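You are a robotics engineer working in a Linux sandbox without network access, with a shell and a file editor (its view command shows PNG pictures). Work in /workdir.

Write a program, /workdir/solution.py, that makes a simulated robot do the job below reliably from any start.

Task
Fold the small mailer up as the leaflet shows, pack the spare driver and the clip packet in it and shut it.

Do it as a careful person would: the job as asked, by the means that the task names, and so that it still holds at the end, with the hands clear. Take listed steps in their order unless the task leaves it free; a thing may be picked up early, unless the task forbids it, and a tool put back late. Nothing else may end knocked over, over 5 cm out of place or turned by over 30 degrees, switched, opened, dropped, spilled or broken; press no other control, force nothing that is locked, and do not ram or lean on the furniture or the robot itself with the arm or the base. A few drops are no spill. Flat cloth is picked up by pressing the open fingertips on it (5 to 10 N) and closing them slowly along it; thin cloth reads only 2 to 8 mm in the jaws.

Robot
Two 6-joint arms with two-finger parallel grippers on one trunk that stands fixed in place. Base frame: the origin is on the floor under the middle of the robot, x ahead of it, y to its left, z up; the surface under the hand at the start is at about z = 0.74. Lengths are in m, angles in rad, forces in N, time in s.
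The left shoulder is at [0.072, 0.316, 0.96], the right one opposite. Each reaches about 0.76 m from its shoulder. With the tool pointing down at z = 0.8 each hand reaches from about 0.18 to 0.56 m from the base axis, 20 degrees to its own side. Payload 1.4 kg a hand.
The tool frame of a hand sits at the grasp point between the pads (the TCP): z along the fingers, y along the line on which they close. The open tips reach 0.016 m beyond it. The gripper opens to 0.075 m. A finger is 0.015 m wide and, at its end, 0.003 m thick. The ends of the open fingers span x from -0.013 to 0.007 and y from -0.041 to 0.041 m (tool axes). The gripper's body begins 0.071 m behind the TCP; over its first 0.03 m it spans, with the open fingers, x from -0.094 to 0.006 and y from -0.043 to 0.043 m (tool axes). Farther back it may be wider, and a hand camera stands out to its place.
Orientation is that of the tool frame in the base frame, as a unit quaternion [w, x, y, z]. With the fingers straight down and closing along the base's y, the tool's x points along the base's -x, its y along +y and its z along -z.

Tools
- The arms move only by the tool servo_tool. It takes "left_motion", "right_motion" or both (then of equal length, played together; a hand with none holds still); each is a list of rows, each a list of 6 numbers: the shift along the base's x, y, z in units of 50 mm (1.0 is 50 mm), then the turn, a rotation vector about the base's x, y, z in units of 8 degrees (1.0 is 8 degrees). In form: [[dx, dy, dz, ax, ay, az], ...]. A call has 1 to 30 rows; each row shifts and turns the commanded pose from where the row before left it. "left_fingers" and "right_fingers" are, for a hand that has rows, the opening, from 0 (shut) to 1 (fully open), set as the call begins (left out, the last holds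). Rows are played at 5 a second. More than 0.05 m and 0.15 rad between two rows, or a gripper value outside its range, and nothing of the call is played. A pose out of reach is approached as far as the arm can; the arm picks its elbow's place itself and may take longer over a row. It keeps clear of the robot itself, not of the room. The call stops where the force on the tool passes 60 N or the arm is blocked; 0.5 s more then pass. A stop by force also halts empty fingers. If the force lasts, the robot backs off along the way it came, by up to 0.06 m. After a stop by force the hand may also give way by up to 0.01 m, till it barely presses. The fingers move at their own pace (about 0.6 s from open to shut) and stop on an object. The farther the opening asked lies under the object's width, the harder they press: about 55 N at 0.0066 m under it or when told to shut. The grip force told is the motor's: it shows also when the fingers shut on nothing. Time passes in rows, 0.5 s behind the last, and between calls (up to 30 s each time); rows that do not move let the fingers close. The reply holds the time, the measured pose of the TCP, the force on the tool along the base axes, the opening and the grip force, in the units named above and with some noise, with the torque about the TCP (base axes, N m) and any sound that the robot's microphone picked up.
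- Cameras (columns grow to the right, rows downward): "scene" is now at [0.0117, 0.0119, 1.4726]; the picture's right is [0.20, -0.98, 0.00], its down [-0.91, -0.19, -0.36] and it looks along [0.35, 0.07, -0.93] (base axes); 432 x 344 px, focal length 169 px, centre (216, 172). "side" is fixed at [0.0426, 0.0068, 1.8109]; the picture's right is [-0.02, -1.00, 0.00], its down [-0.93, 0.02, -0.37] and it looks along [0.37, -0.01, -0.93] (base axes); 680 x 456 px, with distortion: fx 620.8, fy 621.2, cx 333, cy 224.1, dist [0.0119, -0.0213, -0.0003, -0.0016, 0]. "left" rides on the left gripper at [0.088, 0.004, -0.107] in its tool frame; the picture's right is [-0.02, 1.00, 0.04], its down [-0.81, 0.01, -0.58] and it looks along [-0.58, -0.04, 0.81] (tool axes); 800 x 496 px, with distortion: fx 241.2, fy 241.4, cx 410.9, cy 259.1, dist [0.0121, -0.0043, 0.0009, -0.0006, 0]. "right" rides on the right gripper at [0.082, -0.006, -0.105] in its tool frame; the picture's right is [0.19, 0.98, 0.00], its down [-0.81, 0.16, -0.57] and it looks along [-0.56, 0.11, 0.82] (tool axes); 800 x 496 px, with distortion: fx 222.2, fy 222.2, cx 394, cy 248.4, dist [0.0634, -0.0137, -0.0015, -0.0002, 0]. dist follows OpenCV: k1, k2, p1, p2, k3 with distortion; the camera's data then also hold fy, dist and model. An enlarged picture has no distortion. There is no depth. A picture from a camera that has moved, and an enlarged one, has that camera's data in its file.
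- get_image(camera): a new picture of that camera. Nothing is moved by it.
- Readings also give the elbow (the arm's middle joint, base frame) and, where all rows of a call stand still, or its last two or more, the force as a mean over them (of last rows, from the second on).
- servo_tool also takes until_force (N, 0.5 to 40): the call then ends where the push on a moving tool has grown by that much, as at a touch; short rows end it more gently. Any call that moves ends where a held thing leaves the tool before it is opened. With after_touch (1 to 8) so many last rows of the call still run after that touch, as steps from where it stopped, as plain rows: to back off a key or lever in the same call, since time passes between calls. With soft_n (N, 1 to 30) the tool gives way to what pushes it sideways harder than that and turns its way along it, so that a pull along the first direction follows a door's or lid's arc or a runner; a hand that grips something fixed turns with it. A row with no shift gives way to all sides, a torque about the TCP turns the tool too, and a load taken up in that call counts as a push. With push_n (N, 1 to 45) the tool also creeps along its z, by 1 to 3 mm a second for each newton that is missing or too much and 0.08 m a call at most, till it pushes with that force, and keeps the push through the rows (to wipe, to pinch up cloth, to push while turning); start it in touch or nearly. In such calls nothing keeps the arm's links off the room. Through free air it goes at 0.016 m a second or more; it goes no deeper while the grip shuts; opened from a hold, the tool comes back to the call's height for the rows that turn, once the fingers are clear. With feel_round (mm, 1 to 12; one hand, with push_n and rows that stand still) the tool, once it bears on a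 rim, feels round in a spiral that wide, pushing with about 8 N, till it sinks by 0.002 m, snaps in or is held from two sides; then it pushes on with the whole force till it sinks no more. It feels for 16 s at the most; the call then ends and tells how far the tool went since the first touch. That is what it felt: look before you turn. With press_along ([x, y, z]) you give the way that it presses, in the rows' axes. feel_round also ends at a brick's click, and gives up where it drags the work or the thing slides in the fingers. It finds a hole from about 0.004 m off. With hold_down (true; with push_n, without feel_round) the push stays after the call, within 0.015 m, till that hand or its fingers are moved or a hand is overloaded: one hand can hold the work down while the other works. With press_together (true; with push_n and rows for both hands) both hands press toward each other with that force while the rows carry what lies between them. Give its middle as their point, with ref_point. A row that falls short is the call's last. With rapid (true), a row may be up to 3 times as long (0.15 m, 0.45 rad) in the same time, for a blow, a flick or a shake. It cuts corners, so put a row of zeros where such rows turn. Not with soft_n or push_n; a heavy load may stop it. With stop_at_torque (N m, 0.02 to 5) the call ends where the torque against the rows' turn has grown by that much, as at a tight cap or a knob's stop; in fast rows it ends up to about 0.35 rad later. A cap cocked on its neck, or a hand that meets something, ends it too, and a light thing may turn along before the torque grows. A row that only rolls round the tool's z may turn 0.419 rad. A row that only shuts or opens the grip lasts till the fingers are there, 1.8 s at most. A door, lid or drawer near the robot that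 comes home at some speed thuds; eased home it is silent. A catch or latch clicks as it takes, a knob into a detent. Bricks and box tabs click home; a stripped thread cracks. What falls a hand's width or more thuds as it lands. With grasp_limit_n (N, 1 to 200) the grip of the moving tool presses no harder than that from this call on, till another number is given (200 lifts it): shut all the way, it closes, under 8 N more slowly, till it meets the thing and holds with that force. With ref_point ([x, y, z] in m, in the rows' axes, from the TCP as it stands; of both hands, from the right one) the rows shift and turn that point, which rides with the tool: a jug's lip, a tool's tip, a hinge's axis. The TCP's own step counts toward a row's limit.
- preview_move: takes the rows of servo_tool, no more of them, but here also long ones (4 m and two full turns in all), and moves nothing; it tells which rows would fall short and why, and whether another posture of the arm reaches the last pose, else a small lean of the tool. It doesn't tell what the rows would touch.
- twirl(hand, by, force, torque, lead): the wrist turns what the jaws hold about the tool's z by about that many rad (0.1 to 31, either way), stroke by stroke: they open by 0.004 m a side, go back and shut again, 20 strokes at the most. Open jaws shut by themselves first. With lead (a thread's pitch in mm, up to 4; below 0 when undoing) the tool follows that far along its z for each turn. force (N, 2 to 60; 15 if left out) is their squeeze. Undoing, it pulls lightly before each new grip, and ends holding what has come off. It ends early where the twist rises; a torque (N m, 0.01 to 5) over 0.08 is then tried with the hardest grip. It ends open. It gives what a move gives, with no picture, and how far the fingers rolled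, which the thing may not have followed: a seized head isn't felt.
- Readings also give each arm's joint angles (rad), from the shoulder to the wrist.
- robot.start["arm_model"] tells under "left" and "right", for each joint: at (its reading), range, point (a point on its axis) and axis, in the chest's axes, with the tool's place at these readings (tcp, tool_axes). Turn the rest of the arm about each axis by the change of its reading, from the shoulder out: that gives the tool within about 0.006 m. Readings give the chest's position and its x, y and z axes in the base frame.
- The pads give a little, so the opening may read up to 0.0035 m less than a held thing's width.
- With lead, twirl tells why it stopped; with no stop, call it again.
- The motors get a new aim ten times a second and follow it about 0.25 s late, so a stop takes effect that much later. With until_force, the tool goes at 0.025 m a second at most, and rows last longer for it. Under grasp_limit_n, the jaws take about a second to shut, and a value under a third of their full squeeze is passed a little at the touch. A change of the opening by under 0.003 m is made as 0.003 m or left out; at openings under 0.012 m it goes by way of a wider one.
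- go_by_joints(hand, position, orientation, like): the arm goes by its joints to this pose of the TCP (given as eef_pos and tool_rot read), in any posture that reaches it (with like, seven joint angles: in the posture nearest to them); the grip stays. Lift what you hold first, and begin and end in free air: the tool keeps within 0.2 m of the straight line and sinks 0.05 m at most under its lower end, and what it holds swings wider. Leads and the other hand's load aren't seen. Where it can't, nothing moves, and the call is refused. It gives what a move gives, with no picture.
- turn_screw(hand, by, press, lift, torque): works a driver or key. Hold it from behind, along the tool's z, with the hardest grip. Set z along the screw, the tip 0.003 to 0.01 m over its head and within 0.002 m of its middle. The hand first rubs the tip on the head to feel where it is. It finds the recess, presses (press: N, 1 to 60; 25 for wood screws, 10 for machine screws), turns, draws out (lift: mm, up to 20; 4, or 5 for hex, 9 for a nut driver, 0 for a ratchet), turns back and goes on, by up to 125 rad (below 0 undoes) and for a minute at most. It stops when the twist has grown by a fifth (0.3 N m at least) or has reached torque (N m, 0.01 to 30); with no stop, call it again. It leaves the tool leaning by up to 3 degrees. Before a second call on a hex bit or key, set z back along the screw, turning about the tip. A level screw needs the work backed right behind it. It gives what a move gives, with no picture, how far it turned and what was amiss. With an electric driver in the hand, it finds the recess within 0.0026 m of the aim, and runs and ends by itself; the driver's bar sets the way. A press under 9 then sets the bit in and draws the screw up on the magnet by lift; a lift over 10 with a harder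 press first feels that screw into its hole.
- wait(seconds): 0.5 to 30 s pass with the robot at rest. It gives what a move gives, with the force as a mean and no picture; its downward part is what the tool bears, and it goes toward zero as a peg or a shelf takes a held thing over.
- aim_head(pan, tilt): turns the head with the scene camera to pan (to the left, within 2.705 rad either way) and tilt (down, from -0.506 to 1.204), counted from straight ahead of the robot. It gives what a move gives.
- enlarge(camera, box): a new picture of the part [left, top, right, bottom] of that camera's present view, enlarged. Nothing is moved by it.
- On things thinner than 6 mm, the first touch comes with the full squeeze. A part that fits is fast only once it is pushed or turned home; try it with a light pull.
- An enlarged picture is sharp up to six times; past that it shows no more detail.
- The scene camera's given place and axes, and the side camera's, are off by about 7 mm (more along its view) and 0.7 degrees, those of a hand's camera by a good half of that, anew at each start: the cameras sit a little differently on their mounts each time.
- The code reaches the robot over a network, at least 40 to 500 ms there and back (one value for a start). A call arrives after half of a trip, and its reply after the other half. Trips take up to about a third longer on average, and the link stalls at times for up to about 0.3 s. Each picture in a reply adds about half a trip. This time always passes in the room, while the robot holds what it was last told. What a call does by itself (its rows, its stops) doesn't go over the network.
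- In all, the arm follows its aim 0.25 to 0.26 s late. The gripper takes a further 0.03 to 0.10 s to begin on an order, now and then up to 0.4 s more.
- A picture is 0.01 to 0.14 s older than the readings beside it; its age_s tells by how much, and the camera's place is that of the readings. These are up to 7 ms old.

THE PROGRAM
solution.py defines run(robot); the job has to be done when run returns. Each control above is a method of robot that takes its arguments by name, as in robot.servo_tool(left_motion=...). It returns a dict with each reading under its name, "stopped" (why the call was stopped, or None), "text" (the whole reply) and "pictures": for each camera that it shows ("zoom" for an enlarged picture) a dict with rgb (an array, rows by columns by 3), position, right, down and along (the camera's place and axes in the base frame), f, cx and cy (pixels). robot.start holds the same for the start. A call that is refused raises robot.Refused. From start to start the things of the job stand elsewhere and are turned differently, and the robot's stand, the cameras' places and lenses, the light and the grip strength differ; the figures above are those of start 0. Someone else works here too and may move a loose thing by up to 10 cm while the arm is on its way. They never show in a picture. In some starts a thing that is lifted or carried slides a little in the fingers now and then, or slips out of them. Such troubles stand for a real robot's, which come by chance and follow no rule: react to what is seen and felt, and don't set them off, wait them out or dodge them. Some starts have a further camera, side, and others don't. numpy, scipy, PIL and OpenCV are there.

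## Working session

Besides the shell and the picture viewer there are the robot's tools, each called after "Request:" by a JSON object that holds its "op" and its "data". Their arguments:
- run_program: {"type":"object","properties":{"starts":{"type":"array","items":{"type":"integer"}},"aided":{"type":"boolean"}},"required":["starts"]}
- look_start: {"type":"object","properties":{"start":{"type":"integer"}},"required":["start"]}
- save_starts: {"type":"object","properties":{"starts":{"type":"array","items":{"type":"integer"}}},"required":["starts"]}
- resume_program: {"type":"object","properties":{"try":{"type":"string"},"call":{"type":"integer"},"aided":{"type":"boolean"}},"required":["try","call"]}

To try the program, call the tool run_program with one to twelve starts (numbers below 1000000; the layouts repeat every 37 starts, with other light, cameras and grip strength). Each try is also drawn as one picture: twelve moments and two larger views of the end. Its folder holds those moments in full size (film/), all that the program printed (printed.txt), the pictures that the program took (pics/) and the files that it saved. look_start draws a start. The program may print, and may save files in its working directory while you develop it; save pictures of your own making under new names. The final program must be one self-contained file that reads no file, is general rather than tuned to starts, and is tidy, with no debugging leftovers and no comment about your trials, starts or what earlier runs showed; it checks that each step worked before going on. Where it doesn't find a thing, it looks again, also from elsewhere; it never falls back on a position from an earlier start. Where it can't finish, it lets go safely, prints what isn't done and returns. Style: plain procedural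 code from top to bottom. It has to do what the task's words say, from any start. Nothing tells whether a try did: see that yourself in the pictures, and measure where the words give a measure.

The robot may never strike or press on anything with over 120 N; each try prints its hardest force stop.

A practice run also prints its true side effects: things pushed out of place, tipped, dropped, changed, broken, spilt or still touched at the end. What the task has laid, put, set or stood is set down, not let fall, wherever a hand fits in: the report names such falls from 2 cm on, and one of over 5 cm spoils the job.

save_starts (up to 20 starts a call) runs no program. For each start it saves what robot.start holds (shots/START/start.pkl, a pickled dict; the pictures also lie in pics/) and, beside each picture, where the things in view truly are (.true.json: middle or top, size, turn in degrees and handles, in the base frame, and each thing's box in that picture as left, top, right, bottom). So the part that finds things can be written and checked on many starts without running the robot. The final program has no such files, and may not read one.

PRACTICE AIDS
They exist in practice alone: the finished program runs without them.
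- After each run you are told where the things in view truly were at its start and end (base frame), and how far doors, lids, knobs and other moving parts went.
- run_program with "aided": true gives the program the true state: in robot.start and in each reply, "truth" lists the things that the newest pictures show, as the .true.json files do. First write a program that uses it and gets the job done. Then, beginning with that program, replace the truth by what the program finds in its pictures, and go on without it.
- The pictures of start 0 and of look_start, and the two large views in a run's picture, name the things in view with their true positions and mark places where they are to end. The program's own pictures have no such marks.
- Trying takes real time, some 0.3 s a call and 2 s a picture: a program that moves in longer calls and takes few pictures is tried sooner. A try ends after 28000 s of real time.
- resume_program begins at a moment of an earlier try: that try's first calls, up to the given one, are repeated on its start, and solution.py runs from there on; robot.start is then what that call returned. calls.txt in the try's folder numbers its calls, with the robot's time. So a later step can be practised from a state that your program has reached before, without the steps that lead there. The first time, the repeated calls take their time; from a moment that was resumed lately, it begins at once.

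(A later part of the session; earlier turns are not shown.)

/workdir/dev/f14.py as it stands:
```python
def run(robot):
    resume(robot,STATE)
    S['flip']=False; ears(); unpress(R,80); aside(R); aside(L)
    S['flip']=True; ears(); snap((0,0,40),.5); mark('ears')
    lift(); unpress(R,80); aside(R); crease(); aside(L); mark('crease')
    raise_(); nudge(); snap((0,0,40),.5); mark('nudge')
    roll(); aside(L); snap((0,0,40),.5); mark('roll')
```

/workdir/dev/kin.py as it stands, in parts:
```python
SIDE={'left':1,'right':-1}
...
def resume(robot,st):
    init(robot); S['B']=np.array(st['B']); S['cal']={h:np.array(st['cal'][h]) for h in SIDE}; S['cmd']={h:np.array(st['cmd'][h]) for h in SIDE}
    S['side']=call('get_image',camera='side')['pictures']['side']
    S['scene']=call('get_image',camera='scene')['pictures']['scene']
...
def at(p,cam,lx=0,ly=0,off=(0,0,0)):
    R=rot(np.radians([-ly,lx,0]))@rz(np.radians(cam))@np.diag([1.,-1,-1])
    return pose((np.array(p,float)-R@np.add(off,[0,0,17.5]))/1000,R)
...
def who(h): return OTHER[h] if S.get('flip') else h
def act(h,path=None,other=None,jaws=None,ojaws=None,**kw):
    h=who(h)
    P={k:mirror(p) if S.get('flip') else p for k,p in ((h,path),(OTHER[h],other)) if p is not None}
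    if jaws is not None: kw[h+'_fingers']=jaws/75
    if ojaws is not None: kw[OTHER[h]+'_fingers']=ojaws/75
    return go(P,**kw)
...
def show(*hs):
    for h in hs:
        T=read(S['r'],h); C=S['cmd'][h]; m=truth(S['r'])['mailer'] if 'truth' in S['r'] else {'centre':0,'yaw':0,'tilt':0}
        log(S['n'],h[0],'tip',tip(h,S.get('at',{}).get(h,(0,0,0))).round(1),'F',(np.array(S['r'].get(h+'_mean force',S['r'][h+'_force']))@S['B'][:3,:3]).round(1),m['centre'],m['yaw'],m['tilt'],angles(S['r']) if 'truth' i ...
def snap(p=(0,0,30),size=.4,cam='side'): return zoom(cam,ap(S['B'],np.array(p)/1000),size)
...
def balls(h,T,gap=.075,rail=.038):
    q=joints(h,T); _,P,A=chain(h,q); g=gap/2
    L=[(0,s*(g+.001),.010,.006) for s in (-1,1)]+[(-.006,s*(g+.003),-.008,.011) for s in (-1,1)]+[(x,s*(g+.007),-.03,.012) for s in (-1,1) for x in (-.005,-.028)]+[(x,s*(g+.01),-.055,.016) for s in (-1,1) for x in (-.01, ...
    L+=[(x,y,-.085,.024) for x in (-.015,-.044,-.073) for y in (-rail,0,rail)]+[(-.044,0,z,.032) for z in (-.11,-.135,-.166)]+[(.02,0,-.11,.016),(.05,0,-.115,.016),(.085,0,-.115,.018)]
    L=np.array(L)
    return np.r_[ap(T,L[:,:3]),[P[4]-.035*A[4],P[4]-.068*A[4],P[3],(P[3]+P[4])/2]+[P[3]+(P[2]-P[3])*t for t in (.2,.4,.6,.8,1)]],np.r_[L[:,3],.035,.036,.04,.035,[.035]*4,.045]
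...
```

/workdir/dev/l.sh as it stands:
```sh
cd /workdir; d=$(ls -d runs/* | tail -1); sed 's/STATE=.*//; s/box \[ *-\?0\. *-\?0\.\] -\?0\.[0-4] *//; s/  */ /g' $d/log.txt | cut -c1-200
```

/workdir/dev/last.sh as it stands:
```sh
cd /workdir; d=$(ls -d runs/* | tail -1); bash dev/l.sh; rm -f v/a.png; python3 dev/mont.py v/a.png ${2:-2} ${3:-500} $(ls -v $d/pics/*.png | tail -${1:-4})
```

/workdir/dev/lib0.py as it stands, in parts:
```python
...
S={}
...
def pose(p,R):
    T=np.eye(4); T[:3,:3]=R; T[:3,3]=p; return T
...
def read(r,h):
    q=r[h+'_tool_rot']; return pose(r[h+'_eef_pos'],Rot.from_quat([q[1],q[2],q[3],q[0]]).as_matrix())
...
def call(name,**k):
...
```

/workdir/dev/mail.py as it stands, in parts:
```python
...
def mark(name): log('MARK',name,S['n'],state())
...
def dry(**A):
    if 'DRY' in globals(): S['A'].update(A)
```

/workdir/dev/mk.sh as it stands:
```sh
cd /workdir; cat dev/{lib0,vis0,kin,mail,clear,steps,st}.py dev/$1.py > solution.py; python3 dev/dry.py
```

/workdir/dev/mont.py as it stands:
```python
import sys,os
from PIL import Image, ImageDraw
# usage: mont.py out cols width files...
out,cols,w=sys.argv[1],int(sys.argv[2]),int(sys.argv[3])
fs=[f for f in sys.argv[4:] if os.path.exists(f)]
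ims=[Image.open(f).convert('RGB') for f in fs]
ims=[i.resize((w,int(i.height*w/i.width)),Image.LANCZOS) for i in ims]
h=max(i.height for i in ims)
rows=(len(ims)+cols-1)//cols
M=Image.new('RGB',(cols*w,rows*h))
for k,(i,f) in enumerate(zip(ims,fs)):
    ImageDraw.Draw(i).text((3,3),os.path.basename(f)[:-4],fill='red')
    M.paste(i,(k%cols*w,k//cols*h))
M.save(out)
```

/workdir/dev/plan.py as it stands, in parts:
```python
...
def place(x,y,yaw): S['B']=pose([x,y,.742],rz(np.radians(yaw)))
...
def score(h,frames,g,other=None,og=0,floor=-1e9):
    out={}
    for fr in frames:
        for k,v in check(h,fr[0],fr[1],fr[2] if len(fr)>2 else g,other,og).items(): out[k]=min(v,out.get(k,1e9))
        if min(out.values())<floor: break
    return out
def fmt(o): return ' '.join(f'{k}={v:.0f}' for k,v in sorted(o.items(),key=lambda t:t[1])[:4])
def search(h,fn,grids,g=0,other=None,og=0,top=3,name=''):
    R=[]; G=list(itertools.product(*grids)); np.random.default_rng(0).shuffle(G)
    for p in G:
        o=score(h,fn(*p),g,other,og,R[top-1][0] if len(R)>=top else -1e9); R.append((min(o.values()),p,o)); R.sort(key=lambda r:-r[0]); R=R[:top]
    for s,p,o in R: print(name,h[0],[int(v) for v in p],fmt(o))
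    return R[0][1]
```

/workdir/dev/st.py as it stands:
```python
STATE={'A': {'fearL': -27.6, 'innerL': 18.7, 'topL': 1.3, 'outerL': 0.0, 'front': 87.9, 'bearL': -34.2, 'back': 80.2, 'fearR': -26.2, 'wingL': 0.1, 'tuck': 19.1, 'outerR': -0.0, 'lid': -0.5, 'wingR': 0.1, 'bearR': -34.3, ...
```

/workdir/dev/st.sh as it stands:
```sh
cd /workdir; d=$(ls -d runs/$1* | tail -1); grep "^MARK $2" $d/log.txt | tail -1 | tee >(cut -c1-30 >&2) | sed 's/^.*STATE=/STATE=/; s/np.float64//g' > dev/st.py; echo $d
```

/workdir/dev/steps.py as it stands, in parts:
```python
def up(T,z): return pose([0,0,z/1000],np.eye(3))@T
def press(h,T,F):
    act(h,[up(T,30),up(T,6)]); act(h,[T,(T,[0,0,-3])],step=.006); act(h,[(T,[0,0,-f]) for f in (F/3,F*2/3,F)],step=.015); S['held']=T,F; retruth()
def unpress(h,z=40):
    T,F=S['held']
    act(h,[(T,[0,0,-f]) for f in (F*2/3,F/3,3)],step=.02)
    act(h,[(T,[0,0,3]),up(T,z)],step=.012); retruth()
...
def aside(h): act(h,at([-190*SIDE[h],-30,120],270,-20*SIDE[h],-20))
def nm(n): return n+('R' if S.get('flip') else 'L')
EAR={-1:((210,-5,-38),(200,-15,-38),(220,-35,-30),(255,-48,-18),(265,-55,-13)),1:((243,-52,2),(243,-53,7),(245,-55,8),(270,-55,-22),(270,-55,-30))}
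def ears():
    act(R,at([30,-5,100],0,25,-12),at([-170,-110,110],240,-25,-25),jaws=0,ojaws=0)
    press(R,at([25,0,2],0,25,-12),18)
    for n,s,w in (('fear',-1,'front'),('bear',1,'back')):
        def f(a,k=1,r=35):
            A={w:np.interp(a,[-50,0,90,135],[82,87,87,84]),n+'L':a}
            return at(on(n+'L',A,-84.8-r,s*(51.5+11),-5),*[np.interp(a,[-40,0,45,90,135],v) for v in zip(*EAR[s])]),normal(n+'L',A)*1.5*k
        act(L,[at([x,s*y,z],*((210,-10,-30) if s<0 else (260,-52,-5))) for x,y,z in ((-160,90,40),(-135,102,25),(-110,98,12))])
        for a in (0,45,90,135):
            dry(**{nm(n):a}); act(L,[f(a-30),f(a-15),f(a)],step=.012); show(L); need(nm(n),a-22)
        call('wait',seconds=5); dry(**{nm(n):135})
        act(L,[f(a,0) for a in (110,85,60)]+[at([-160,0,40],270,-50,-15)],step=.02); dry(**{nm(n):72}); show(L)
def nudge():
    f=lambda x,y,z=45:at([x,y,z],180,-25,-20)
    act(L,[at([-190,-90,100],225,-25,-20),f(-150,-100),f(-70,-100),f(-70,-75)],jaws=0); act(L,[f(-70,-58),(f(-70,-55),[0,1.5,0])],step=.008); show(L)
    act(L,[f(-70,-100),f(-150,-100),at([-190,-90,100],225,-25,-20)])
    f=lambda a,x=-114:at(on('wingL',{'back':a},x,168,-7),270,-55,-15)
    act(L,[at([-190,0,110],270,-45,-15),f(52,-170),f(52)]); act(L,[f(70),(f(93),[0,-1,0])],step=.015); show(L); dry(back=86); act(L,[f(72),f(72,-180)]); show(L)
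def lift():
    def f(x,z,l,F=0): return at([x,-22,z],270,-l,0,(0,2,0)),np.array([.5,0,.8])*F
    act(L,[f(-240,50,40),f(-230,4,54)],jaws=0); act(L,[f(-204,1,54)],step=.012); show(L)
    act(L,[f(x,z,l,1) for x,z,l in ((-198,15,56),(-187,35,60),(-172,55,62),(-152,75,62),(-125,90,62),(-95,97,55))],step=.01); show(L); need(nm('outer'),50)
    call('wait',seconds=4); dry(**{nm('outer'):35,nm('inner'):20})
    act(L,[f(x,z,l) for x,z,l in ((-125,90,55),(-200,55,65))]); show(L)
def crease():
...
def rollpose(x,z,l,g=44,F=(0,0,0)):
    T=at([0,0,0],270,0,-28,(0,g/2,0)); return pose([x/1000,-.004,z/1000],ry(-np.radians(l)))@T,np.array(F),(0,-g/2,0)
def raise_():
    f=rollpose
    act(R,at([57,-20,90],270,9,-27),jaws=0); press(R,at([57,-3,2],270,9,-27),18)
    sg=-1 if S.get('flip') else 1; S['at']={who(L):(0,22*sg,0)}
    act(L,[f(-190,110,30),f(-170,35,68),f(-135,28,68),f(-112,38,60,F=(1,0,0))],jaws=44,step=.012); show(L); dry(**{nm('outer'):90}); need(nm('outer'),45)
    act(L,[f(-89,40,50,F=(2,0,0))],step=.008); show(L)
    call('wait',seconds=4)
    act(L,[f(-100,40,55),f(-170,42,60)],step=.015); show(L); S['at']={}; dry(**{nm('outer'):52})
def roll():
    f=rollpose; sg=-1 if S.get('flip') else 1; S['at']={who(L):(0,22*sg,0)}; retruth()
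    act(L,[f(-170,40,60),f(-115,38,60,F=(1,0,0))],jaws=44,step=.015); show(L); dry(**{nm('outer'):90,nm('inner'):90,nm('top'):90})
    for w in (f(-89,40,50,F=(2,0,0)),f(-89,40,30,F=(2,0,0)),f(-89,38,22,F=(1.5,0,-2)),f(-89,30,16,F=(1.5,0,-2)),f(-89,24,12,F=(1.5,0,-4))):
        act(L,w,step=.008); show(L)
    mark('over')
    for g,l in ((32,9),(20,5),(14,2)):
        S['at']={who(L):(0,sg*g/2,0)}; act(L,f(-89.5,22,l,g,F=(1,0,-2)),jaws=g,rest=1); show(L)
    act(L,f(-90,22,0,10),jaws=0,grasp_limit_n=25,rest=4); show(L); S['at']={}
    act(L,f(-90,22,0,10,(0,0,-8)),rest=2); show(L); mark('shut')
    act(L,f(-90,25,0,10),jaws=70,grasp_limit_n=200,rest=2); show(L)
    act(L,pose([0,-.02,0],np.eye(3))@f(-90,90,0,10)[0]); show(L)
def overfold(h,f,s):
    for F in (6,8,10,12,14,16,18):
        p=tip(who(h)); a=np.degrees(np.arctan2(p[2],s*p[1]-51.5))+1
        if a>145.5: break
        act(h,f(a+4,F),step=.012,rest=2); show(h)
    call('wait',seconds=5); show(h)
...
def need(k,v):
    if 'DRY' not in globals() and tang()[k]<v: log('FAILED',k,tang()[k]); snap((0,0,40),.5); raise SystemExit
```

```bash
cd /workdir && bash dev/last.sh 3 3 450 | sed 's/g0.0//' | tail -n +6
```

```text
184 l [-120.7 51.4 12.7] F[ 1.2 -5.9 1.2]  bearL=15.5
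185 l [-113.8 29.9 11.9] F[-0.8 2.7 -0.4]  bearL=44.1 back=81.6
186 l [-89.5 16.9 14. ] F[-1.1 2.2 -1.1]  bearL=85.1 back=82.4
187 l [-64. 29. 19.] F[-1.4 -2. 2.1]  bearL=131.6 back=80.0
189 l [-160.3 -0.7 39.6] F[-1.7 1.7 -2. ]  fearL=79.5 bearL=76.3
199 r [118.7 -53.2 17.7] F[-2. -0.1 0.5]  fearR=1.8
200 r [113. -29.5 18.7] F[ 0.1 -1.5 1.9]  front=92.7 fearR=47.4
201 r [ 86.9 -18.4 20.4] F[ 1.4 -1.6 0.7]  fearR=89.9
202 r [ 65. -27.3 19.9] F[2.8 0.1 2.3]  front=90.9 fearR=140.3
204 r [161.4 -0.2 45. ] F[-0.2 -0.4 0.7]  front=90.3 fearR=82.1
206 r [119.5 52.9 17.4] F[-0.2 -4.2 2.3]  back=81.8 bearR=13.0
207 r [113.3 30.6 16.2] F[ 1.2 4.9 -1.7]  back=86.4 bearR=43.9
208 r [89.6 17.1 16.5] F[ 1.3 1.7 -1.8]  bearR=85.3
209 r [64.9 29.1 22.5] F[ 1.7 -0.9 2.2]  back=78.8 bearR=131.3
211 r [159.3 0.5 44.2] F[ 1.2 3.5 -2.3]  bearR=76.3
MARK ears 212 
214 r [205.6 -22.7 4.2] F[-0.7 -2.3 0.8]  
215 r [ 91.7 -20.5 108.4] F[ 0.8 -3.1 1.2]  front=87.6 back=76.8 fearR=86.5 outerR=65.9 bearR=81.8 topR=10.2 innerR=37.2
217 r [199. -20.1 62.7] F[-1.8 -2.9 0.6]  fearR=82.1 outerR=35.3 bearR=76.3 topR=1.4 innerR=20.8
223 r [135.7 -6.4 38.5] F[-0.1 0.1 0.6] g2.5 box [-1. -1.] 0.3 outerR=37.3 topR=3.5 innerR=15.3
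224 r [141. -4.9 23.9] F[ 3.4 -2.7 2.3] g2.3 box [-2. 0.] -0.1 outerR=17.5 topR=92.9
225 r [141.4 -3.9 24.2] F[ 0.2 -0.6 1.4] g2.3 box [-2. 0.] -0.1 innerR=14.5
228 r [131.2 -9.7 111.2] F[-0.9 0.1 -0.7] g30.4 box [-1. -0.] -0.2 outerR=29.9 topR=53.8 innerR=15.6
moved [-1.4 -0.4] -0.2
MARK crease 229 
234 r [112.8 -2.4 41.9] F[ 2.4 -0.8 -1.9] g44.3 fearL=66.0 front=86.0 back=75.8 fearR=84.8 outerR=60.1 bearR=79.2 topR=57.8 innerR=21.8
235 r [89.5 -2.3 45.5] F[ 3.1 -1.9 -1.1] g44.3 fearR=90.0 outerR=90.4 bearR=93.4 topR=52.1 innerR=21.1
237 r [167.7 -3.4 47.6] F[-0.5 -1.6 1.2] g44.3 fearR=82.5 outerR=50.0 bearR=76.3
239 r [ 69.8 -55.6 50.2] F[ 1. -3.5 -0.8]  front=87.4 outerR=44.5
242 r [116.4 56.3 116.2] F[ 0.9 4.8 -1.7]  box [1. 0.] 0.0 back=85.5 wingR=13.6 bearR=74.0
243 r [180.9 95.4 114.4] F[-0.2 -2.9 0.4]  box [1. 0.] -0.1 back=83.6 lid=1.3 wingR=1.3
MARK nudge 244 
245 r [112.4 -0.1 54.4] F[ 3.4 -1.6 3.7] g43.9 box [-1. -0.] 0.0 front=85.8 back=79.4 fearR=85.5 outerR=64.8 bearR=82.6 topR=54.3
246 r [86.5 -0.8 59.8] F[ 7.9 -4.5 7.1] g43.9 box [-1. 0.] 0.1 front=84.8 fearR=108.7 outerR=91.6 bearR=97.3 topR=52.3
247 r [85.1 -0.7 60. ] F[ 7.6 -6.2 10.8] g44.1 box [-1. -0.] 0.1 fearR=123.3 outerR=92.4 bearR=101.9
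248 r [85.7 -0.5 60.2] F[ 5.8 -5. 11.7] g44.1 box [-1. 0.] 0.1 fearR=111.6 outerR=91.7 bearR=98.1
249 r [85.4 -0. 60.5] F[ 6.9 -8.6 16.8] g44.1 box [-1. 0.] 0.2 fearR=110.2 topR=55.8
250 r [84.5 0.6 61.3] F[ 5.4 -6.5 21.6] g44.1 box [-1. 0.] 0.2 topR=60.4
MARK over 250 
251 r [86.3 1.2 61.2] F[ 5.3 -9.4 20.1] g32.3 box [-1. 0.] 0.2 fearR=113.4 bearR=98.7 topR=63.9 innerR=23.1
252 r [84.9 1.4 61.1] F[ 5. -8.4 20.6] g20.8 box [-1. -0.] 0.3 fearR=116.4 bearR=100.0 topR=70.5 innerR=25.8
253 r [85.2 1.5 60.9] F[ 5.8 -10.3 19.6] g15.1 box [-1. -0.] 0.3 fearR=113.4 topR=73.2 innerR=33.5
254 r [87.3 2.2 61.7] F[ 3.4 -8.4 16.9] g11.5 box [-1. 0.] 0.2 fearR=104.6 topR=74.6 innerR=42.1
255 r [79. 2.6 62.4] F[ 2.4 -6.4 25. ] g11.1 box [-1. 0.] 0.2 topR=75.6
MARK shut 255 
256 r [72.2 3.8 44. ] F[-0.2 -2.1 4.3] g69.9 box [-1. 0.] 0.3 fearR=88.4 outerR=83.7 bearR=94.5 topR=56.8 innerR=61.0
257 r [ 87.3 -24.6 92.1] F[-0.1 -0. -0.5] g69.7 box [-1. 0.] 0.3 fearR=82.3 outerR=52.3 bearR=79.0 topR=54.2 innerR=28.5
MARK roll 259 
```

```bash
cd /workdir
python3 - <<'E'
s=open('dev/steps.py').read()
s=s.replace("""        call('wait',seconds=5); dry(**{nm(n):135})
        act(L,[f(a,0) for a in (110,85,60)]""","""        dry(**{nm(n):148}); act(L,f(147+4*s,1.3),step=.012); call('wait',seconds=5); show(L)
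        act(L,[f(a,0) for a in (130,110,85,65)]""").replace("dry(**{nm(n):72})","dry(**{nm(n):86})")
a=s.index('def nudge'); b=s.index('    f=lambda a,x=-114')
s=s[:a]+s[a:b].replace('nudge','nudge_front')+'def nudge():\n'+s[b:]
a=s.index('def raise_'); b=s.index('    for w in (f(-89,40,50')
s=s[:a]+'''def roll():
    f=rollpose
    act(R,at([55,-20,90],270,7,-27),jaws=0); press(R,at([55,-3,2],270,7,-27),18)
    sg=-1 if S.get('flip') else 1; S['at']={who(L):(0,22*sg,0)}
    act(L,[f(-190,110,30),f(-175,20,66),f(-135,12,68),f(-124,21,66,F=(.5,0,.5)),f(-110,35,60,F=(1,0,0))],jaws=44,step=.012); show(L); dry(**{nm('outer'):90,nm('inner'):90,nm('top'):90}); need(nm('outer'),45)
'''+s[b:]
open('dev/steps.py','w').write(s)
for n in ('f13','f14'):
    s=open(f'dev/{n}.py').read()
    s=s.replace("    raise_(); nudge(); snap((0,0,40),.5); mark('nudge')\n","").replace("ears(); snap","ears(); nudge(); snap")
    open(f'dev/{n}.py','w').write(s)
E
bash dev/mk.sh f14 | grep -v "^HIT [0-9]* [a-z]* {\('f:[a-zA-Z]*': (-\?[0-9]*, [0-9]*),\? \?\)*}"
```

```text
HIT 189 left {'b:wingL': (2, 0)}
HIT 191 left {'b:wingL': (5, 0)}
HIT 211 right {'b:innerR': (8, 2)}
HIT 213 right {'b:wingR': (2, 0)}
HIT 215 right {'b:wingR': (5, 0)}
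HIT 225 left {'b:tuck': (2, 2)}
HIT 226 left {'b:tuck': (2, 0)}
HIT 231 right {'f:innerR': (-1, 3), 'f:topR': (-1, 4), 'b:tuck': (-3, 3), 'f:outerR': (-1, 4), 'b:front': (6, 4)}
HIT 233 right {'f:outerR': (-1, 0), 'b:tuck': (-3, 0), 'f:innerR': (-1, 1), 'f:topR': (-1, 1)}
ARMS 249 0 14 cmd 0 11
ARMS 250 0 9 cmd 0 9
ARMS 251 0 9 cmd 0 14
ARMS 252 0 10 cmd 0 10
calls 255
```

```bash
cd /workdir/dev && cat > p2.py <<'E'
exec(open('plan.py').read()); exec(open('steps.py').read())
place(.42,0,-90); H=rollpose(-90,22,0,10)[0]
A=dict(front=88,back=90,tuck=20,innerR=18,fearR=90,bearR=90,fearL=90,bearL=90,outerL=90,topL=60,innerL=30)
search('right',lambda x,y,c,lx,ly:[((at([x,y,2],c,lx,ly),[0,0,-18]),A),(at([x,y-10,70],c,lx,ly),A)],[(35,45,55),(-15,0,15),range(240,361,20),range(0,31,10),range(-40,1,10)],other=H,og=40,top=6)
E
python3 p2.py
```

```text
 r [45, 15, 280, 10, -40] b:fearR=7 arm=12 b:tuck=14 f:fearR=20
 r [45, 0, 360, 20, -20] b:front=6 arm=7 f:front=33 b:tuck=34
 r [55, 0, 360, 20, -20] b:front=6 f:fearR=11 arm=17 b:tuck=34
 r [55, 0, 240, 0, -30] b:tuck=6 f:front=16 arm=18 plate=52
 r [55, 15, 260, 0, -40] b:front=6 arm=9 b:tuck=12 f:fearR=31
 r [55, 0, 280, 20, -30] f:fearR=5 b:wingR=9 b:tuck=14 plate=38
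```

```bash
cd /workdir && python3 - <<'E'
s=open('dev/steps.py').read()
s=s.replace("act(R,at([55,-20,90],270,7,-27),jaws=0); press(R,at([55,-3,2],270,7,-27),18)","act(R,at([52,-20,90],260,3,-29),jaws=0); press(R,at([52,-2,2],260,3,-29),18); nudge(); mark('nudge')")
s=s.replace("f(-90,22,0,10","f(-90,22,3,10").replace("f(-90,25,0,10),jaws=70","f(-90,25,6,10),jaws=60").replace("f(-90,90,0,10)","f(-90,90,10,10)")
open('dev/steps.py','w').write(s)
for n in ('f13','f14'):
    s=open(f'dev/{n}.py').read()
    open(f'dev/{n}.py','w').write(s.replace("ears(); nudge(); snap","ears(); snap"))
E
bash dev/mk.sh f14 | grep -v "^HIT [0-9]* [a-z]* {\('f:[a-zA-Z]*': (-\?[0-9]*, [0-9]*),\? \?\)*}" | tail -n +6
```

```text
HIT 228 right {'f:innerR': (-1, 3), 'f:topR': (-1, 4), 'f:outerR': (-1, 4), 'b:front': (6, 4)}
ARMS 248 0 12 cmd 0 9
ARMS 249 0 4 cmd 0 1
ARMS 250 0 10 cmd 0 10
ARMS 251 0 10 cmd 0 14
calls 255
```

Request:
{"op": "resume_program", "data": {"try": "055_start14", "call": 170, "aided": true}}

```text
start 14: the program ran to its end; ended at 495 s after 85 calls; force stops 0; side effects: spares is still touched; picture: runs/058_start14/film.png
truly, at the start (base frame, m): small mailer middle [0.47, -0.174, 0.742], turned 15.0 degrees; spare driver middle [0.607, 0.267, 0.75], turned -141.0 degrees; small mailer inside top [0.469, -0.17, 0.743], turned 15.0 degrees; clip packet middle [0.373, -0.358, 0.748], turned -50.0 degrees; small mailer left outer wall middle [0.357, -0.204, 0.742], turned to -0.0 degrees (shut 90.0, open 0.0); small mailer left wall top middle [0.325, -0.212, 0.742], turned to -0.0 degrees (shut 90.0, open 0.0); small mailer left front ear middle [0.387, -0.278, 0.742], turned to -0.0 degrees (shut 90.0, open 0.0); small mailer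 left inner wall middle [0.295, -0.22, 0.742], turned to -0.0 degrees (shut 90.0, open 0.0); small mailer left back ear middle [0.346, -0.125, 0.742], turned to 0.0 degrees (shut 90.0, open 0.0); small mailer front wall middle [0.491, -0.252, 0.742], turned to 0.0 degrees (shut 90.0, open 0.0); small mailer back wall middle [0.45, -0.096, 0.742], turned to -0.0 degrees (shut 90.0, open 0.0); small mailer left lid wing middle [0.335, -0.044, 0.742], turned to 0.0 degrees (shut 90.0, open 0.0); small mailer lid middle [0.43, -0.02, 0.742], turned to -0.0 degrees (shut 90.0, open 0.0); small mailer right front ear middle [0.594, -0.223, 0.742], turned to -0.0 degrees (shut 90.0, open 0.0); small mailer right outer wall middle [0.584, -0.144, 0.742], turned to -0.0 degrees (shut 90.0, open 0.0); small mailer right back ear middle [0.554, -0.07, 0.742], turned to 0.0 degrees (shut 90.0, open 0.0)
truly, at the end (base frame, m): small mailer middle [0.424, 0.001, 0.742], turned -91.0 degrees; spare driver middle [0.607, 0.267, 0.75], turned -141.0 degrees; small mailer inside top [0.428, 0.001, 0.743], turned -91.0 degrees; clip packet middle [0.373, -0.358, 0.748], turned -50.0 degrees; small mailer left front ear middle [0.395, 0.086, 0.77], turned to 89.3 degrees (shut 90.0, open 0.0); small mailer left back ear middle [0.454, 0.087, 0.77], turned to 85.8 degrees (shut 90.0, open 0.0); small mailer front wall middle [0.371, 0.001, 0.771], turned to 88.4 degrees (shut 90.0, open 0.0); small mailer left outer wall middle [0.425, 0.118, 0.742], turned to 0.1 degrees (shut 90.0, open 0.0); small mailer back wall middle [0.475, 0.0, 0.771], turned to 89.9 degrees (shut 90.0, open 0.0); small mailer left wall top middle [0.425, 0.151, 0.742], turned to 1.2 degrees (shut 90.0,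 open 0.0); small mailer right wall top middle [0.423, -0.123, 0.79], turned to 57.6 degrees (shut 90.0, open 0.0); small mailer left lid wing middle [0.477, 0.098, 0.85], turned to -1.3 degrees (shut 90.0, open 0.0); small mailer right inner wall middle [0.423, -0.1, 0.81], turned to 35.0 degrees (shut 90.0, open 0.0); small mailer lid middle [0.476, 0.0, 0.85], turned to -0.5 degrees (shut 90.0, open 0.0); small mailer left inner wall middle [0.426, 0.18, 0.752], turned to 18.7 degrees (shut 90.0, open 0.0); small mailer right lid wing middle [0.475, -0.098, 0.85], turned to 0.8 degrees (shut 90.0, open 0.0)
truly, parts that move: small mailer left outer wall turns from 90 (shut) to 0 (open) degrees: -0 at the start, -0 to 0.1 on the way, 0.1 at the end; small mailer left wall top turns from 90 (shut) to 0 (open) degrees: -0 at the start, -0 to 1.3 on the way, 1.2 at the end; small mailer left front ear turns from 90 (shut) to 0 (open) degrees: -0 at the start, -27.6 to 153.3 on the way, 89.3 at the end; small mailer left inner wall turns from 90 (shut) to 0 (open) degrees: -0 at the start, -0 to 18.7 on the way, 18.7 at the end; small mailer left back ear turns from 90 (shut) to 0 (open) degrees: 0 at the start, -34.2 to 147.2 on the way, 85.8 at the end; small mailer front wall turns from 90 (shut) to 0 (open) degrees: 0 at the start, 0 to 92.7 on the way, 88.4 at the end; small mailer back wall turns from 90 (shut) to 0 (open) degrees: -0 at the start, -0 to 91.4 on the way, 89.9 at the end; small mailer left lid wing turns from 90 (shut) to 0 (open) degrees: 0 at the start, -5.6 to 0.1 on the way, -1.3 at the end
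```

```bash
cd /workdir && bash dev/last.sh 2 2 450 | sed 's/g0.0//' | grep -v "ear.=[1-4]\?[0-9]\.[0-9]"
```

```text
179 l [-87.4 -18.1 16.9] F[-0.5 -1.3 -0.1]  fearL=88.2
180 l [-65.2 -26.3 16.7] F[-1.1 -0.9 1.6]  fearL=138.4 front=88.9
182 l [-60.2 -31. 16.4] F[-1.2 0.4 0.5]  fearL=153.1 front=88.1
183 l [-160.7 0.8 42.9] F[-0.5 2.3 -0.9]  fearL=89.4
187 l [-89.9 17.2 15. ] F[-0.1 1.4 0.1]  bearL=84.5
188 l [-65.2 29.1 20.8] F[-1.9 0.1 1.2]  bearL=129.2 back=80.0
190 l [-63.8 37.1 18.8] F[-2.7 -1.8 1.4]  bearL=147.2 back=78.8 wingL=-5.6
191 l [-160. 0.6 41.8] F[-1.1 3. -2.3]  bearL=85.9 wingL=-1.3
203 r [ 86.3 -15.6 20.4] F[ 1.2 -2.1 1.2]  fearR=91.2
204 r [ 64.2 -24.4 19.7] F[ 1.5 -0.6 1.3]  front=91.6 fearR=137.8
206 r [ 58.7 -30.2 19.3] F[1. 0.8 0.5]  front=88.6 fearR=152.1
207 r [159.9 1.6 46.4] F[-1.3 -3.8 1.8]  fearR=88.9
211 r [88. 17.7 16. ] F[ 1.6 1.4 -0.8]  bearR=87.1
212 r [63.7 29.3 21.8] F[1.7 0.6 1.7]  back=79.4 bearR=133.7
214 r [58.4 38.9 22.2] F[ 1. -1.8 1. ]  back=72.7 bearR=152.5
215 r [159.3 0.6 43.6] F[ 0.6 1.4 -1.7]  bearR=89.1
MARK ears 216 
218 r [204.1 -23.6 4.1] F[0.9 1.2 0.2]  
219 r [ 92.8 -21.4 105.6] F[ 1.4 2.4 -1.5]  outerR=66.9 topR=9.7 innerR=36.0
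221 r [200.3 -21.3 62.8] F[-1.2 -0.7 0.9]  outerR=36.0 topR=1.4 innerR=20.8
227 r [136.1 -6.5 39. ] F[0.4 0.5 0.7] g2.5 box [-1. -0.] 0.2 outerR=37.6 topR=2.8 innerR=15.6
228 r [143.2 -4.1 23.8] F[ 2.1 -2.5 2.7] g2.3 box [-1. -0.] 0.2 outerR=17.3 topR=92.7
229 r [141.6 -4.2 24. ] F[ 0.9 -1. 1.6] g2.3 box [-1. 0.] 0.1 
232 r [131.2 -8.1 111.6] F[ 0. -0.8 -0.7] g30.4 box [-2. -1.] -0.1 outerR=29.5 topR=53.6
moved [-2.2 -0.6] -0.1
MARK crease 233 
239 r [114.6 54.6 115.2] F[0.4 3.3 1.2] g30.2 back=91.4 wingR=11.5
240 r [180.5 94.7 112.5] F[-1.2 -3.2 0. ] g30.4 wingR=0.8
MARK nudge 240 
241 r [111.2 -0.2 38.3] F[ 2.1 -0.9 -0.1] g44.3 outerR=59.4 topR=64.1 innerR=22.1
242 r [89.4 -0.8 44.9] F[ 1.9 -0.7 0.4] g44.3 fearR=90.1 outerR=90.4 bearR=90.1 topR=54.1 innerR=21.1
243 r [88.9 -1. 44.7] F[ 4.6 -2.1 2.3] g44.3 topR=63.2 innerR=21.8
244 r [89.1 -0.9 44.8] F[ 1.5 -0.5 0.8] g44.3 back=89.9 topR=70.3 innerR=24.1
245 r [88.8 -1. 37.9] F[ 2.3 -0.9 2. ] g44.3 topR=82.0 innerR=28.0
246 r [90.2 -4.4 26. ] F[1.3 2.5 2. ] g42.2 outerR=88.5 topR=96.5 innerR=34.6
MARK over 246 
247 r [89.4 -4.7 25.2] F[ 2.4 -0.1 3.5] g31.9 outerR=89.4 topR=98.6 innerR=44.6
ARMS 248 0 16 cmd 0 14
248 r [88.9 -4.5 26. ] F[ 1.7 -0.7 1.3] g20.8 innerR=60.9
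ARMS 249 0 8 cmd 0 6
249 r [86.4 -4.2 26.6] F[ 3.8 -2.2 1. ] g19.7 innerR=61.7
ARMS 250 0 15 cmd 0 15
250 r [87.9 -2.8 26.5] F[ 0.7 -0.4 1.2] g19.7 topR=97.8 innerR=62.7
ARMS 251 0 15 cmd 0 17
251 r [79. -2.4 28.3] F[-0.6 1.5 10.6] g19.5 topR=96.7 innerR=64.1
MARK shut 251 
252 r [84.8 -5.2 26.3] F[-1.3 0.7 -0.2] g59.6 outerR=87.6 topR=86.9 innerR=53.1
253 r [ 85.5 -24.4 92. ] F[-0.9 0.3 -1.8] g59.4 outerR=50.6 topR=57.6 innerR=35.0
MARK roll 255 
```

```bash
cd /workdir
bash dev/st.sh 058 over; cat > dev/f15.py <<'E'
def run(robot):
    resume(robot,STATE); S['flip']=True; f=rollpose
    S['at']={who(L):(0,-20,0)}
    act(L,f(-89.5,7,6,40,F=(1,0,-2)),jaws=40,step=.008); show(L)
    act(L,f(-89.5,7,-2,32,F=(.5,0,-1)),jaws=32,rest=1); show(L)
    S['at']={}
    act(L,f(-89.8,7,-4,26),jaws=0,grasp_limit_n=30,rest=3); show(L)
    for l in (8,-5,6,-5,5,0):
        g=S['r'][who(L)+'_finger_gap']*1000
        act(L,f(-89.8,7,l,max(g-3,9.6)),astep=.05,rest=1); show(L)
    mark('shut')
    act(L,f(-90,10,4,10),jaws=60,grasp_limit_n=200,rest=2); show(L)
    act(L,pose([0,-.02,0],np.eye(3))@f(-90,90,10,10)[0]); show(L); aside(L); snap((0,0,40),.5); mark('roll')
E
bash dev/mk.sh f15 | grep -v "^HIT [0-9]* [a-z]* {\('f:[a-zA-Z]*': (-\?[0-9]*, [0-9]*),\? \?\)*}"
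```

```text
runs/058_start14
HIT 248 right {'f:innerR': (-1, 0), 'b:tuck': (3, 0)}
ARMS 249 0 14 cmd 0 14
HIT 249 right {'f:outerR': (-1, 0), 'b:tuck': (1, 0), 'f:innerR': (-1, 0)}
ARMS 250 0 14 cmd 0 14
HIT 250 right {'f:fearR': (-1, 0), 'b:tuck': (0, 0), 'f:outerR': (-1, 0), 'f:innerR': (-1, 0)}
HIT 251 right {'f:fearR': (-1, 0), 'b:tuck': (1, 0), 'f:outerR': (-1, 0)}
HIT 252 right {'f:innerR': (-1, 0), 'b:tuck': (0, 0), 'f:fearR': (-1, 0), 'f:outerR': (-1, 0)}
HIT 253 right {'f:outerR': (-1, 0), 'b:tuck': (0, 0), 'f:bearR': (-1, 0), 'f:fearR': (-1, 0)}
HIT 254 right {'f:fearR': (-1, 0), 'b:tuck': (0, 0), 'f:bearR': (-1, 0), 'f:outerR': (-1, 0)}
HIT 255 right {'f:outerR': (-1, 0), 'b:tuck': (0, 0), 'f:fearR': (-1, 0), 'f:innerR': (-1, 0)}
HIT 256 right {'f:topR': (-1, 0), 'b:tuck': (1, 0), 'f:fearR': (-1, 0)}
HIT 257 right {'f:innerR': (-1, 0), 'b:tuck': (1, 0)}
calls 260MARK over 246 STATE={'A': {'fe
```

Request:
{"op": "resume_program", "data": {"try": "058_start14", "call": 246, "aided": true}}

```text
start 14: the program ran to its end; ended at 503 s after 14 calls; force stops 0; side effects: spares is still touched; picture: runs/059_start14/film.png
truly, at the start (base frame, m): small mailer middle [0.47, -0.174, 0.742], turned 15.0 degrees; spare driver middle [0.607, 0.267, 0.75], turned -141.0 degrees; small mailer inside top [0.469, -0.17, 0.743], turned 15.0 degrees; clip packet middle [0.373, -0.358, 0.748], turned -50.0 degrees; small mailer left outer wall middle [0.357, -0.204, 0.742], turned to -0.0 degrees (shut 90.0, open 0.0); small mailer left wall top middle [0.325, -0.212, 0.742], turned to -0.0 degrees (shut 90.0, open 0.0); small mailer left front ear middle [0.387, -0.278, 0.742], turned to -0.0 degrees (shut 90.0, open 0.0); small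 mailer left inner wall middle [0.295, -0.22, 0.742], turned to -0.0 degrees (shut 90.0, open 0.0); small mailer left back ear middle [0.346, -0.125, 0.742], turned to 0.0 degrees (shut 90.0, open 0.0); small mailer front wall middle [0.491, -0.252, 0.742], turned to 0.0 degrees (shut 90.0, open 0.0); small mailer back wall middle [0.45, -0.096, 0.742], turned to -0.0 degrees (shut 90.0, open 0.0); small mailer left lid wing middle [0.335, -0.044, 0.742], turned to 0.0 degrees (shut 90.0, open 0.0); small mailer lid middle [0.43, -0.02, 0.742], turned to -0.0 degrees (shut 90.0, open 0.0); small mailer right front ear middle [0.594, -0.223, 0.742], turned to -0.0 degrees (shut 90.0, open 0.0); small mailer right outer wall middle [0.584, -0.144, 0.742], turned to -0.0 degrees (shut 90.0, open 0.0); small mailer right back ear middle [0.554, -0.07, 0.742], turned to 0.0 degrees (shut 90.0, open 0.0)
truly, at the end (base frame, m): small mailer middle [0.424, 0.001, 0.742], turned -90.0 degrees; spare driver middle [0.607, 0.267, 0.75], turned -141.0 degrees; small mailer inside top [0.428, 0.001, 0.743], turned -90.0 degrees; clip packet middle [0.373, -0.358, 0.748], turned -50.0 degrees; small mailer left front ear middle [0.395, 0.086, 0.77], turned to 89.3 degrees (shut 90.0, open 0.0); small mailer left back ear middle [0.454, 0.087, 0.77], turned to 85.8 degrees (shut 90.0, open 0.0); small mailer left outer wall middle [0.425, 0.118, 0.742], turned to 0.3 degrees (shut 90.0, open 0.0); small mailer front wall middle [0.372, 0.001, 0.771], turned to 88.3 degrees (shut 90.0, open 0.0); small mailer back wall middle [0.476, 0.001, 0.771], turned to 89.8 degrees (shut 90.0, open 0.0); small mailer left wall top middle [0.425, 0.151, 0.742], turned to 1.2 degrees (shut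 90.0, open 0.0); small mailer left lid wing middle [0.478, 0.099, 0.85], turned to -1.3 degrees (shut 90.0, open 0.0); small mailer lid middle [0.477, 0.001, 0.85], turned to -0.7 degrees (shut 90.0, open 0.0); small mailer left inner wall middle [0.426, 0.18, 0.752], turned to 18.7 degrees (shut 90.0, open 0.0); small mailer right lid wing middle [0.476, -0.098, 0.85], turned to 0.8 degrees (shut 90.0, open 0.0); small mailer right inner wall middle [0.424, -0.081, 0.773], turned to 100.9 degrees (shut 90.0, open 0.0); small mailer right front ear middle [0.394, -0.084, 0.77], turned to 89.4 degrees (shut 90.0, open 0.0)
truly, parts that move: small mailer left outer wall turns from 90 (shut) to 0 (open) degrees: -0 at the start, -0 to 0.4 on the way, 0.3 at the end; small mailer left wall top turns from 90 (shut) to 0 (open) degrees: -0 at the start, -0 to 1.3 on the way, 1.2 at the end; small mailer left front ear turns from 90 (shut) to 0 (open) degrees: -0 at the start, -27.6 to 153.3 on the way, 89.3 at the end; small mailer left inner wall turns from 90 (shut) to 0 (open) degrees: -0 at the start, -0 to 18.7 on the way, 18.7 at the end; small mailer left back ear turns from 90 (shut) to 0 (open) degrees: 0 at the start, -34.2 to 147.2 on the way, 85.8 at the end; small mailer front wall turns from 90 (shut) to 0 (open) degrees: 0 at the start, 0 to 92.7 on the way, 88.3 at the end; small mailer back wall turns from 90 (shut) to 0 (open) degrees: -0 at the start, -0 to 91.4 on the way, 89.8 at the end; small mailer left lid wing turns from 90 (shut) to 0 (open) degrees: 0 at the start, -5.6 to 0.1 on the way, -1.3 at the end
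```

```bash
cd /workdir && bash dev/last.sh 1 1 600
```

```text
ARMS 248 0 6 cmd 0 4
248 r [90. -1.6 15.9] F[ 0.4 -0.3 2.2] g38.4 fearL=89.3 innerL=18.7 topL=1.2 front=88.4 bearL=85.8 back=89.9 fearR=89.3 wingL=-1.3 tuck=19.1 outerR=88.6 wingR=0.8 bearR=89.4 topR=98.0 innerR=47.2
ARMS 249 0 -20 cmd 0 -21
249 r [95.6 -1.4 15.2] F[ 4.8 -4.1 1.6] g30.7 innerR=58.7
ARMS 250 0 -23 cmd 0 -23
250 r [78.6 -0.9 14.9] F[ 4.9 -2.7 2.2] g22.1 fearR=94.8 outerR=90.6 bearR=95.2 topR=81.3 innerR=83.6
251 r [84.6 0.6 15.7] F[-4.4 3.6 3.2] g10.1 fearR=89.5 outerR=89.9 bearR=89.5 topR=68.4 innerR=111.4
ARMS 252 0 -17 cmd 0 -17
252 r [85.1 -0.8 15.8] F[ 3.6 -1. 1.6] g9.5 topR=76.0 innerR=104.3
253 r [85. 0.5 15.2] F[-4.6 3.2 0.7] g9.5 outerR=89.8 topR=72.4 innerR=107.7
ARMS 254 0 -17 cmd 0 -17
254 r [85.4 -0.8 15.1] F[ 3.4 -1.1 1.5] g9.5 outerR=90.4 topR=78.6 innerR=101.8
255 r [85.3 1. 15. ] F[-2.7 3.1 1.1] g9.5 outerR=89.8 topR=74.5 innerR=105.7
ARMS 256 0 1 cmd 0 1
256 r [85. -0.4 14. ] F[ 1.6 -1.4 1.8] g8.8 topR=77.8 innerR=102.6
MARK shut 256 
257 r [85.3 -1.6 13.1] F[-1.3 1.1 -1.2] g59.2 innerR=101.1
258 r [ 83. -21. 93.9] F[-0.2 -0.1 -0.2] g59.2 
MARK roll 260 
```

View /workdir/v/a.png

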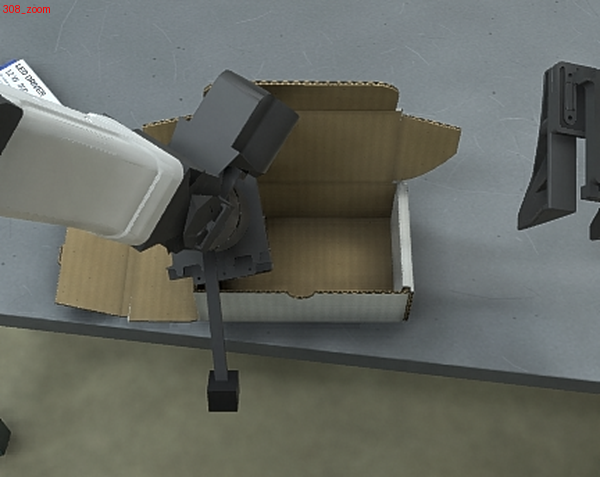

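```bash
cd /workdir
bash dev/st.sh 059 roll; python3 - <<'E'
s=open('dev/steps.py').read()
a=s.index('def roll()'); b=s.index('def overfold')
s=s[:a]+'''def hold():
    act(R,at([52,-25,100],260,5,-29),jaws=0); press(R,at([52,-2,2],260,4,-29),18)
def roll():
    f=rollpose; sg=-1 if S.get('flip') else 1; S['at']={who(L):(0,22*sg,0)}
    act(L,[f(-190,110,30),f(-175,20,66),f(-135,12,68),f(-124,21,66,F=(.5,0,.5)),f(-110,35,60,F=(1,0,0))],jaws=44,step=.012); show(L); dry(**{nm('outer'):90,nm('inner'):90,nm('top'):90}); need(nm('outer'),45)
    act(L,[f(-89,40,50,F=(2,0,0)),f(-89,40,30,F=(2,0,0)),f(-89,38,22,F=(1.5,0,-2))],step=.008); show(L)
    act(L,[f(-89,30,16,F=(1.5,0,-2)),f(-89,24,12,F=(1.5,0,-3)),f(-89.5,7,7,F=(1,0,-3))],step=.008); show(L); S['at']={}
    act(L,f(-89.5,7,1,32,F=(.5,0,-1)),jaws=32,rest=1)
    act(L,f(-89.8,7,-1,26),jaws=0,grasp_limit_n=30,rest=3); show(L)
    for l in (9,0,8,0,7,0):
        g=S['r'][who(L)+'_finger_gap']*1000
        if g<10.5 and l: break
        act(L,f(-89.8,7,l,max(g-6,9.6)),astep=.05,rest=1); show(L)
    act(L,f(-90,10,6,10),jaws=55,grasp_limit_n=200,rest=2); show(L)
    act(L,pose([0,-.02,0],np.eye(3))@f(-90,90,10,10)[0])
    T=at([-83,-3,61],200,-8,-14)
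    act(L,up(T,30),jaws=0); act(L,[up(T,6),T,(T,[0,0,-6]),(T,[0,0,-14])],step=.008,rest=2); show(L)
    act(L,[(T,[0,0,-4]),up(T,10),up(T,40)],step=.015); show(L)
'''+s[b:]
open('dev/steps.py','w').write(s)
E
cat > dev/f15.py <<'E'
def run(robot):
    resume(robot,STATE); S['flip']=True; S['held']=at([52,-2,2],260,3,-29),18
    T=at([-83,-3,61],200,-8,-14)
    act(L,up(T,30),jaws=0); act(L,[up(T,6),T,(T,[0,0,-6]),(T,[0,0,-14])],step=.008,rest=2); show(L)
    act(L,[(T,[0,0,-4]),up(T,10),up(T,40)],step=.015); show(L); aside(L)
    unpress(R,70); aside(R); S['flip']=False
    hold(); lift(); unpress(R,70); aside(R); crease(); aside(L); mark('crease')
    hold(); roll(); aside(L); unpress(R,70); aside(R); snap((0,0,60),.5); mark('roll')
E
bash dev/mk.sh f15 | grep -v "^HIT [0-9]* [a-z]* {\('f:[a-zA-Z]*': (-\?[0-9]*, [0-9]*),\? \?\)*}"
```

```text
runs/059_start14
HIT 262 right {'b:tuck': (-8, 0)}
ARMS 263 1 5 cmd 1 5
HIT 263 right {'b:tuck': (-8, 0)}
ARMS 264 0 5 cmd 0 7
HIT 264 right {'b:tuck': (-8, 2)}
HIT 266 left {'f:table': (-33, 0), 'b:front': (-12, 0), 'b:tuck': (3, 2)}
HIT 267 left {'b:tuck': (-3, 1)}
HIT 270 right {'b:tuck': (5, 1)}
HIT 271 right {'b:tuck': (4, 1)}
HIT 272 right {'b:tuck': (4, 2)}
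HIT 278 right {'b:tuck': (4, 2)}
HIT 279 right {'b:tuck': (-3, 1)}
HIT 284 left {'f:innerL': (-1, 3), 'f:topL': (-1, 4), 'b:tuck': (-17, 3), 'f:outerL': (-1, 4)}
HIT 286 left {'f:outerL': (-1, 0), 'b:tuck': (-17, 0), 'f:innerL': (-1, 1), 'f:topL': (-1, 1)}
HIT 287 left {'f:innerL': (-1, 0), 'b:tuck': (5, 0)}
HIT 288 left {'b:tuck': (6, 0)}
HIT 291 right {'b:tuck': (5, 1)}
HIT 292 right {'b:tuck': (4, 1)}
HIT 293 right {'b:tuck': (4, 2)}
ARMS 296 2 7 cmd 2 6
HIT 296 left {'b:tuck': (3, 2)}
ARMS 297 0 -8 cmd 0 -9
HIT 297 left {'f:outerL': (-1, 0), 'b:tuck': (1, 0)}
ARMS 298 0 -12 cmd 0 -12
HIT 298 left {'f:innerL': (-1, 0), 'b:tuck': (0, 0)}
HIT 299 left {'b:tuck': (1, 0)}
ARMS 301 0 -7 cmd 0 -7
HIT 301 left {'b:tuck': (-8, 0)}
ARMS 302 0 2 cmd 3 -9
HIT 302 left {'b:tuck': (-8, 0)}
ARMS 303 2 -9 cmd 2 -9
HIT 303 left {'b:tuck': (-8, 2)}
HIT 305 right {'b:tuck': (4, 2)}
HIT 306 right {'b:tuck': (-3, 1)}
calls 308MARK roll 260 STATE={'A': {'fe
```

```bash
cd /workdir/dev && cat > p2.py <<'E'
exec(open('plan.py').read()); exec(open('steps.py').read())
place(.42,0,-90); H=rollpose(-89.8,7,-1,26)[0]
A=dict(front=88,back=90,tuck=20,innerR=18,fearR=90,bearR=90,fearL=90,bearL=90,outerL=90,topL=60,innerL=30)
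for p in ((52,-2,260,4,-29),(48,0,0,28,-15),(48,0,330,25,-20),(50,-8,300,18,-24)):
    T=at([*p[:2],2],*p[2:]); print(p,fmt(score('right',[((T,[0,0,-18]),A)],0,H,20)))
    (P,a),(Q,b)=balls('left',S['B']@H,.02),balls('right',S['B']@T,0); D=np.linalg.norm(P[:,None]-Q,axis=2)-a[:,None]-b; print(np.unravel_index(D.argmin(),D.shape))
search('right',lambda x,y,c,lx,ly:[((at([x,y,2],c,lx,ly),[0,0,-18]),A)],[(30,40,50),(-10,5),range(280,381,20),range(15,46,10),range(-30,1,10)],other=H,og=20,top=6)
E
python3 p2.py
```

```text
(52, -2, 260, 4, -29) arm=-2 b:tuck=1 f:fearR=26 plate=46
(np.int64(30), np.int64(30))
(48, 0, 0, 28, -15) b:tuck=-4 f:fearR=4 arm=19 J=93
(np.int64(17), np.int64(21))
(48, 0, 330, 25, -20) b:tuck=-7 arm=6 f:fearR=16 J=95
(np.int64(14), np.int64(22))
(50, -8, 300, 18, -24) b:tuck=-3 f:fearR=4 arm=5 plate=60
(np.int64(17), np.int64(22))
 r [50, -10, 340, 25, -20] f:front=6 b:tuck=9 arm=10 J=89
 r [40, 5, 300, 25, -30] f:fearR=6 b:wingR=6 arm=11 plate=51
 r [40, -10, 300, 25, -30] f:front=5 b:front=8 arm=13 plate=38
 r [50, 5, 320, 25, -30] b:front=5 f:fearR=6 arm=9 plate=69
 r [30, -10, 340, 35, -20] f:front=5 b:front=5 arm=13 J=82
 r [40, -10, 340, 35, -20] f:fearR=4 b:front=5 arm=22 J=80
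```

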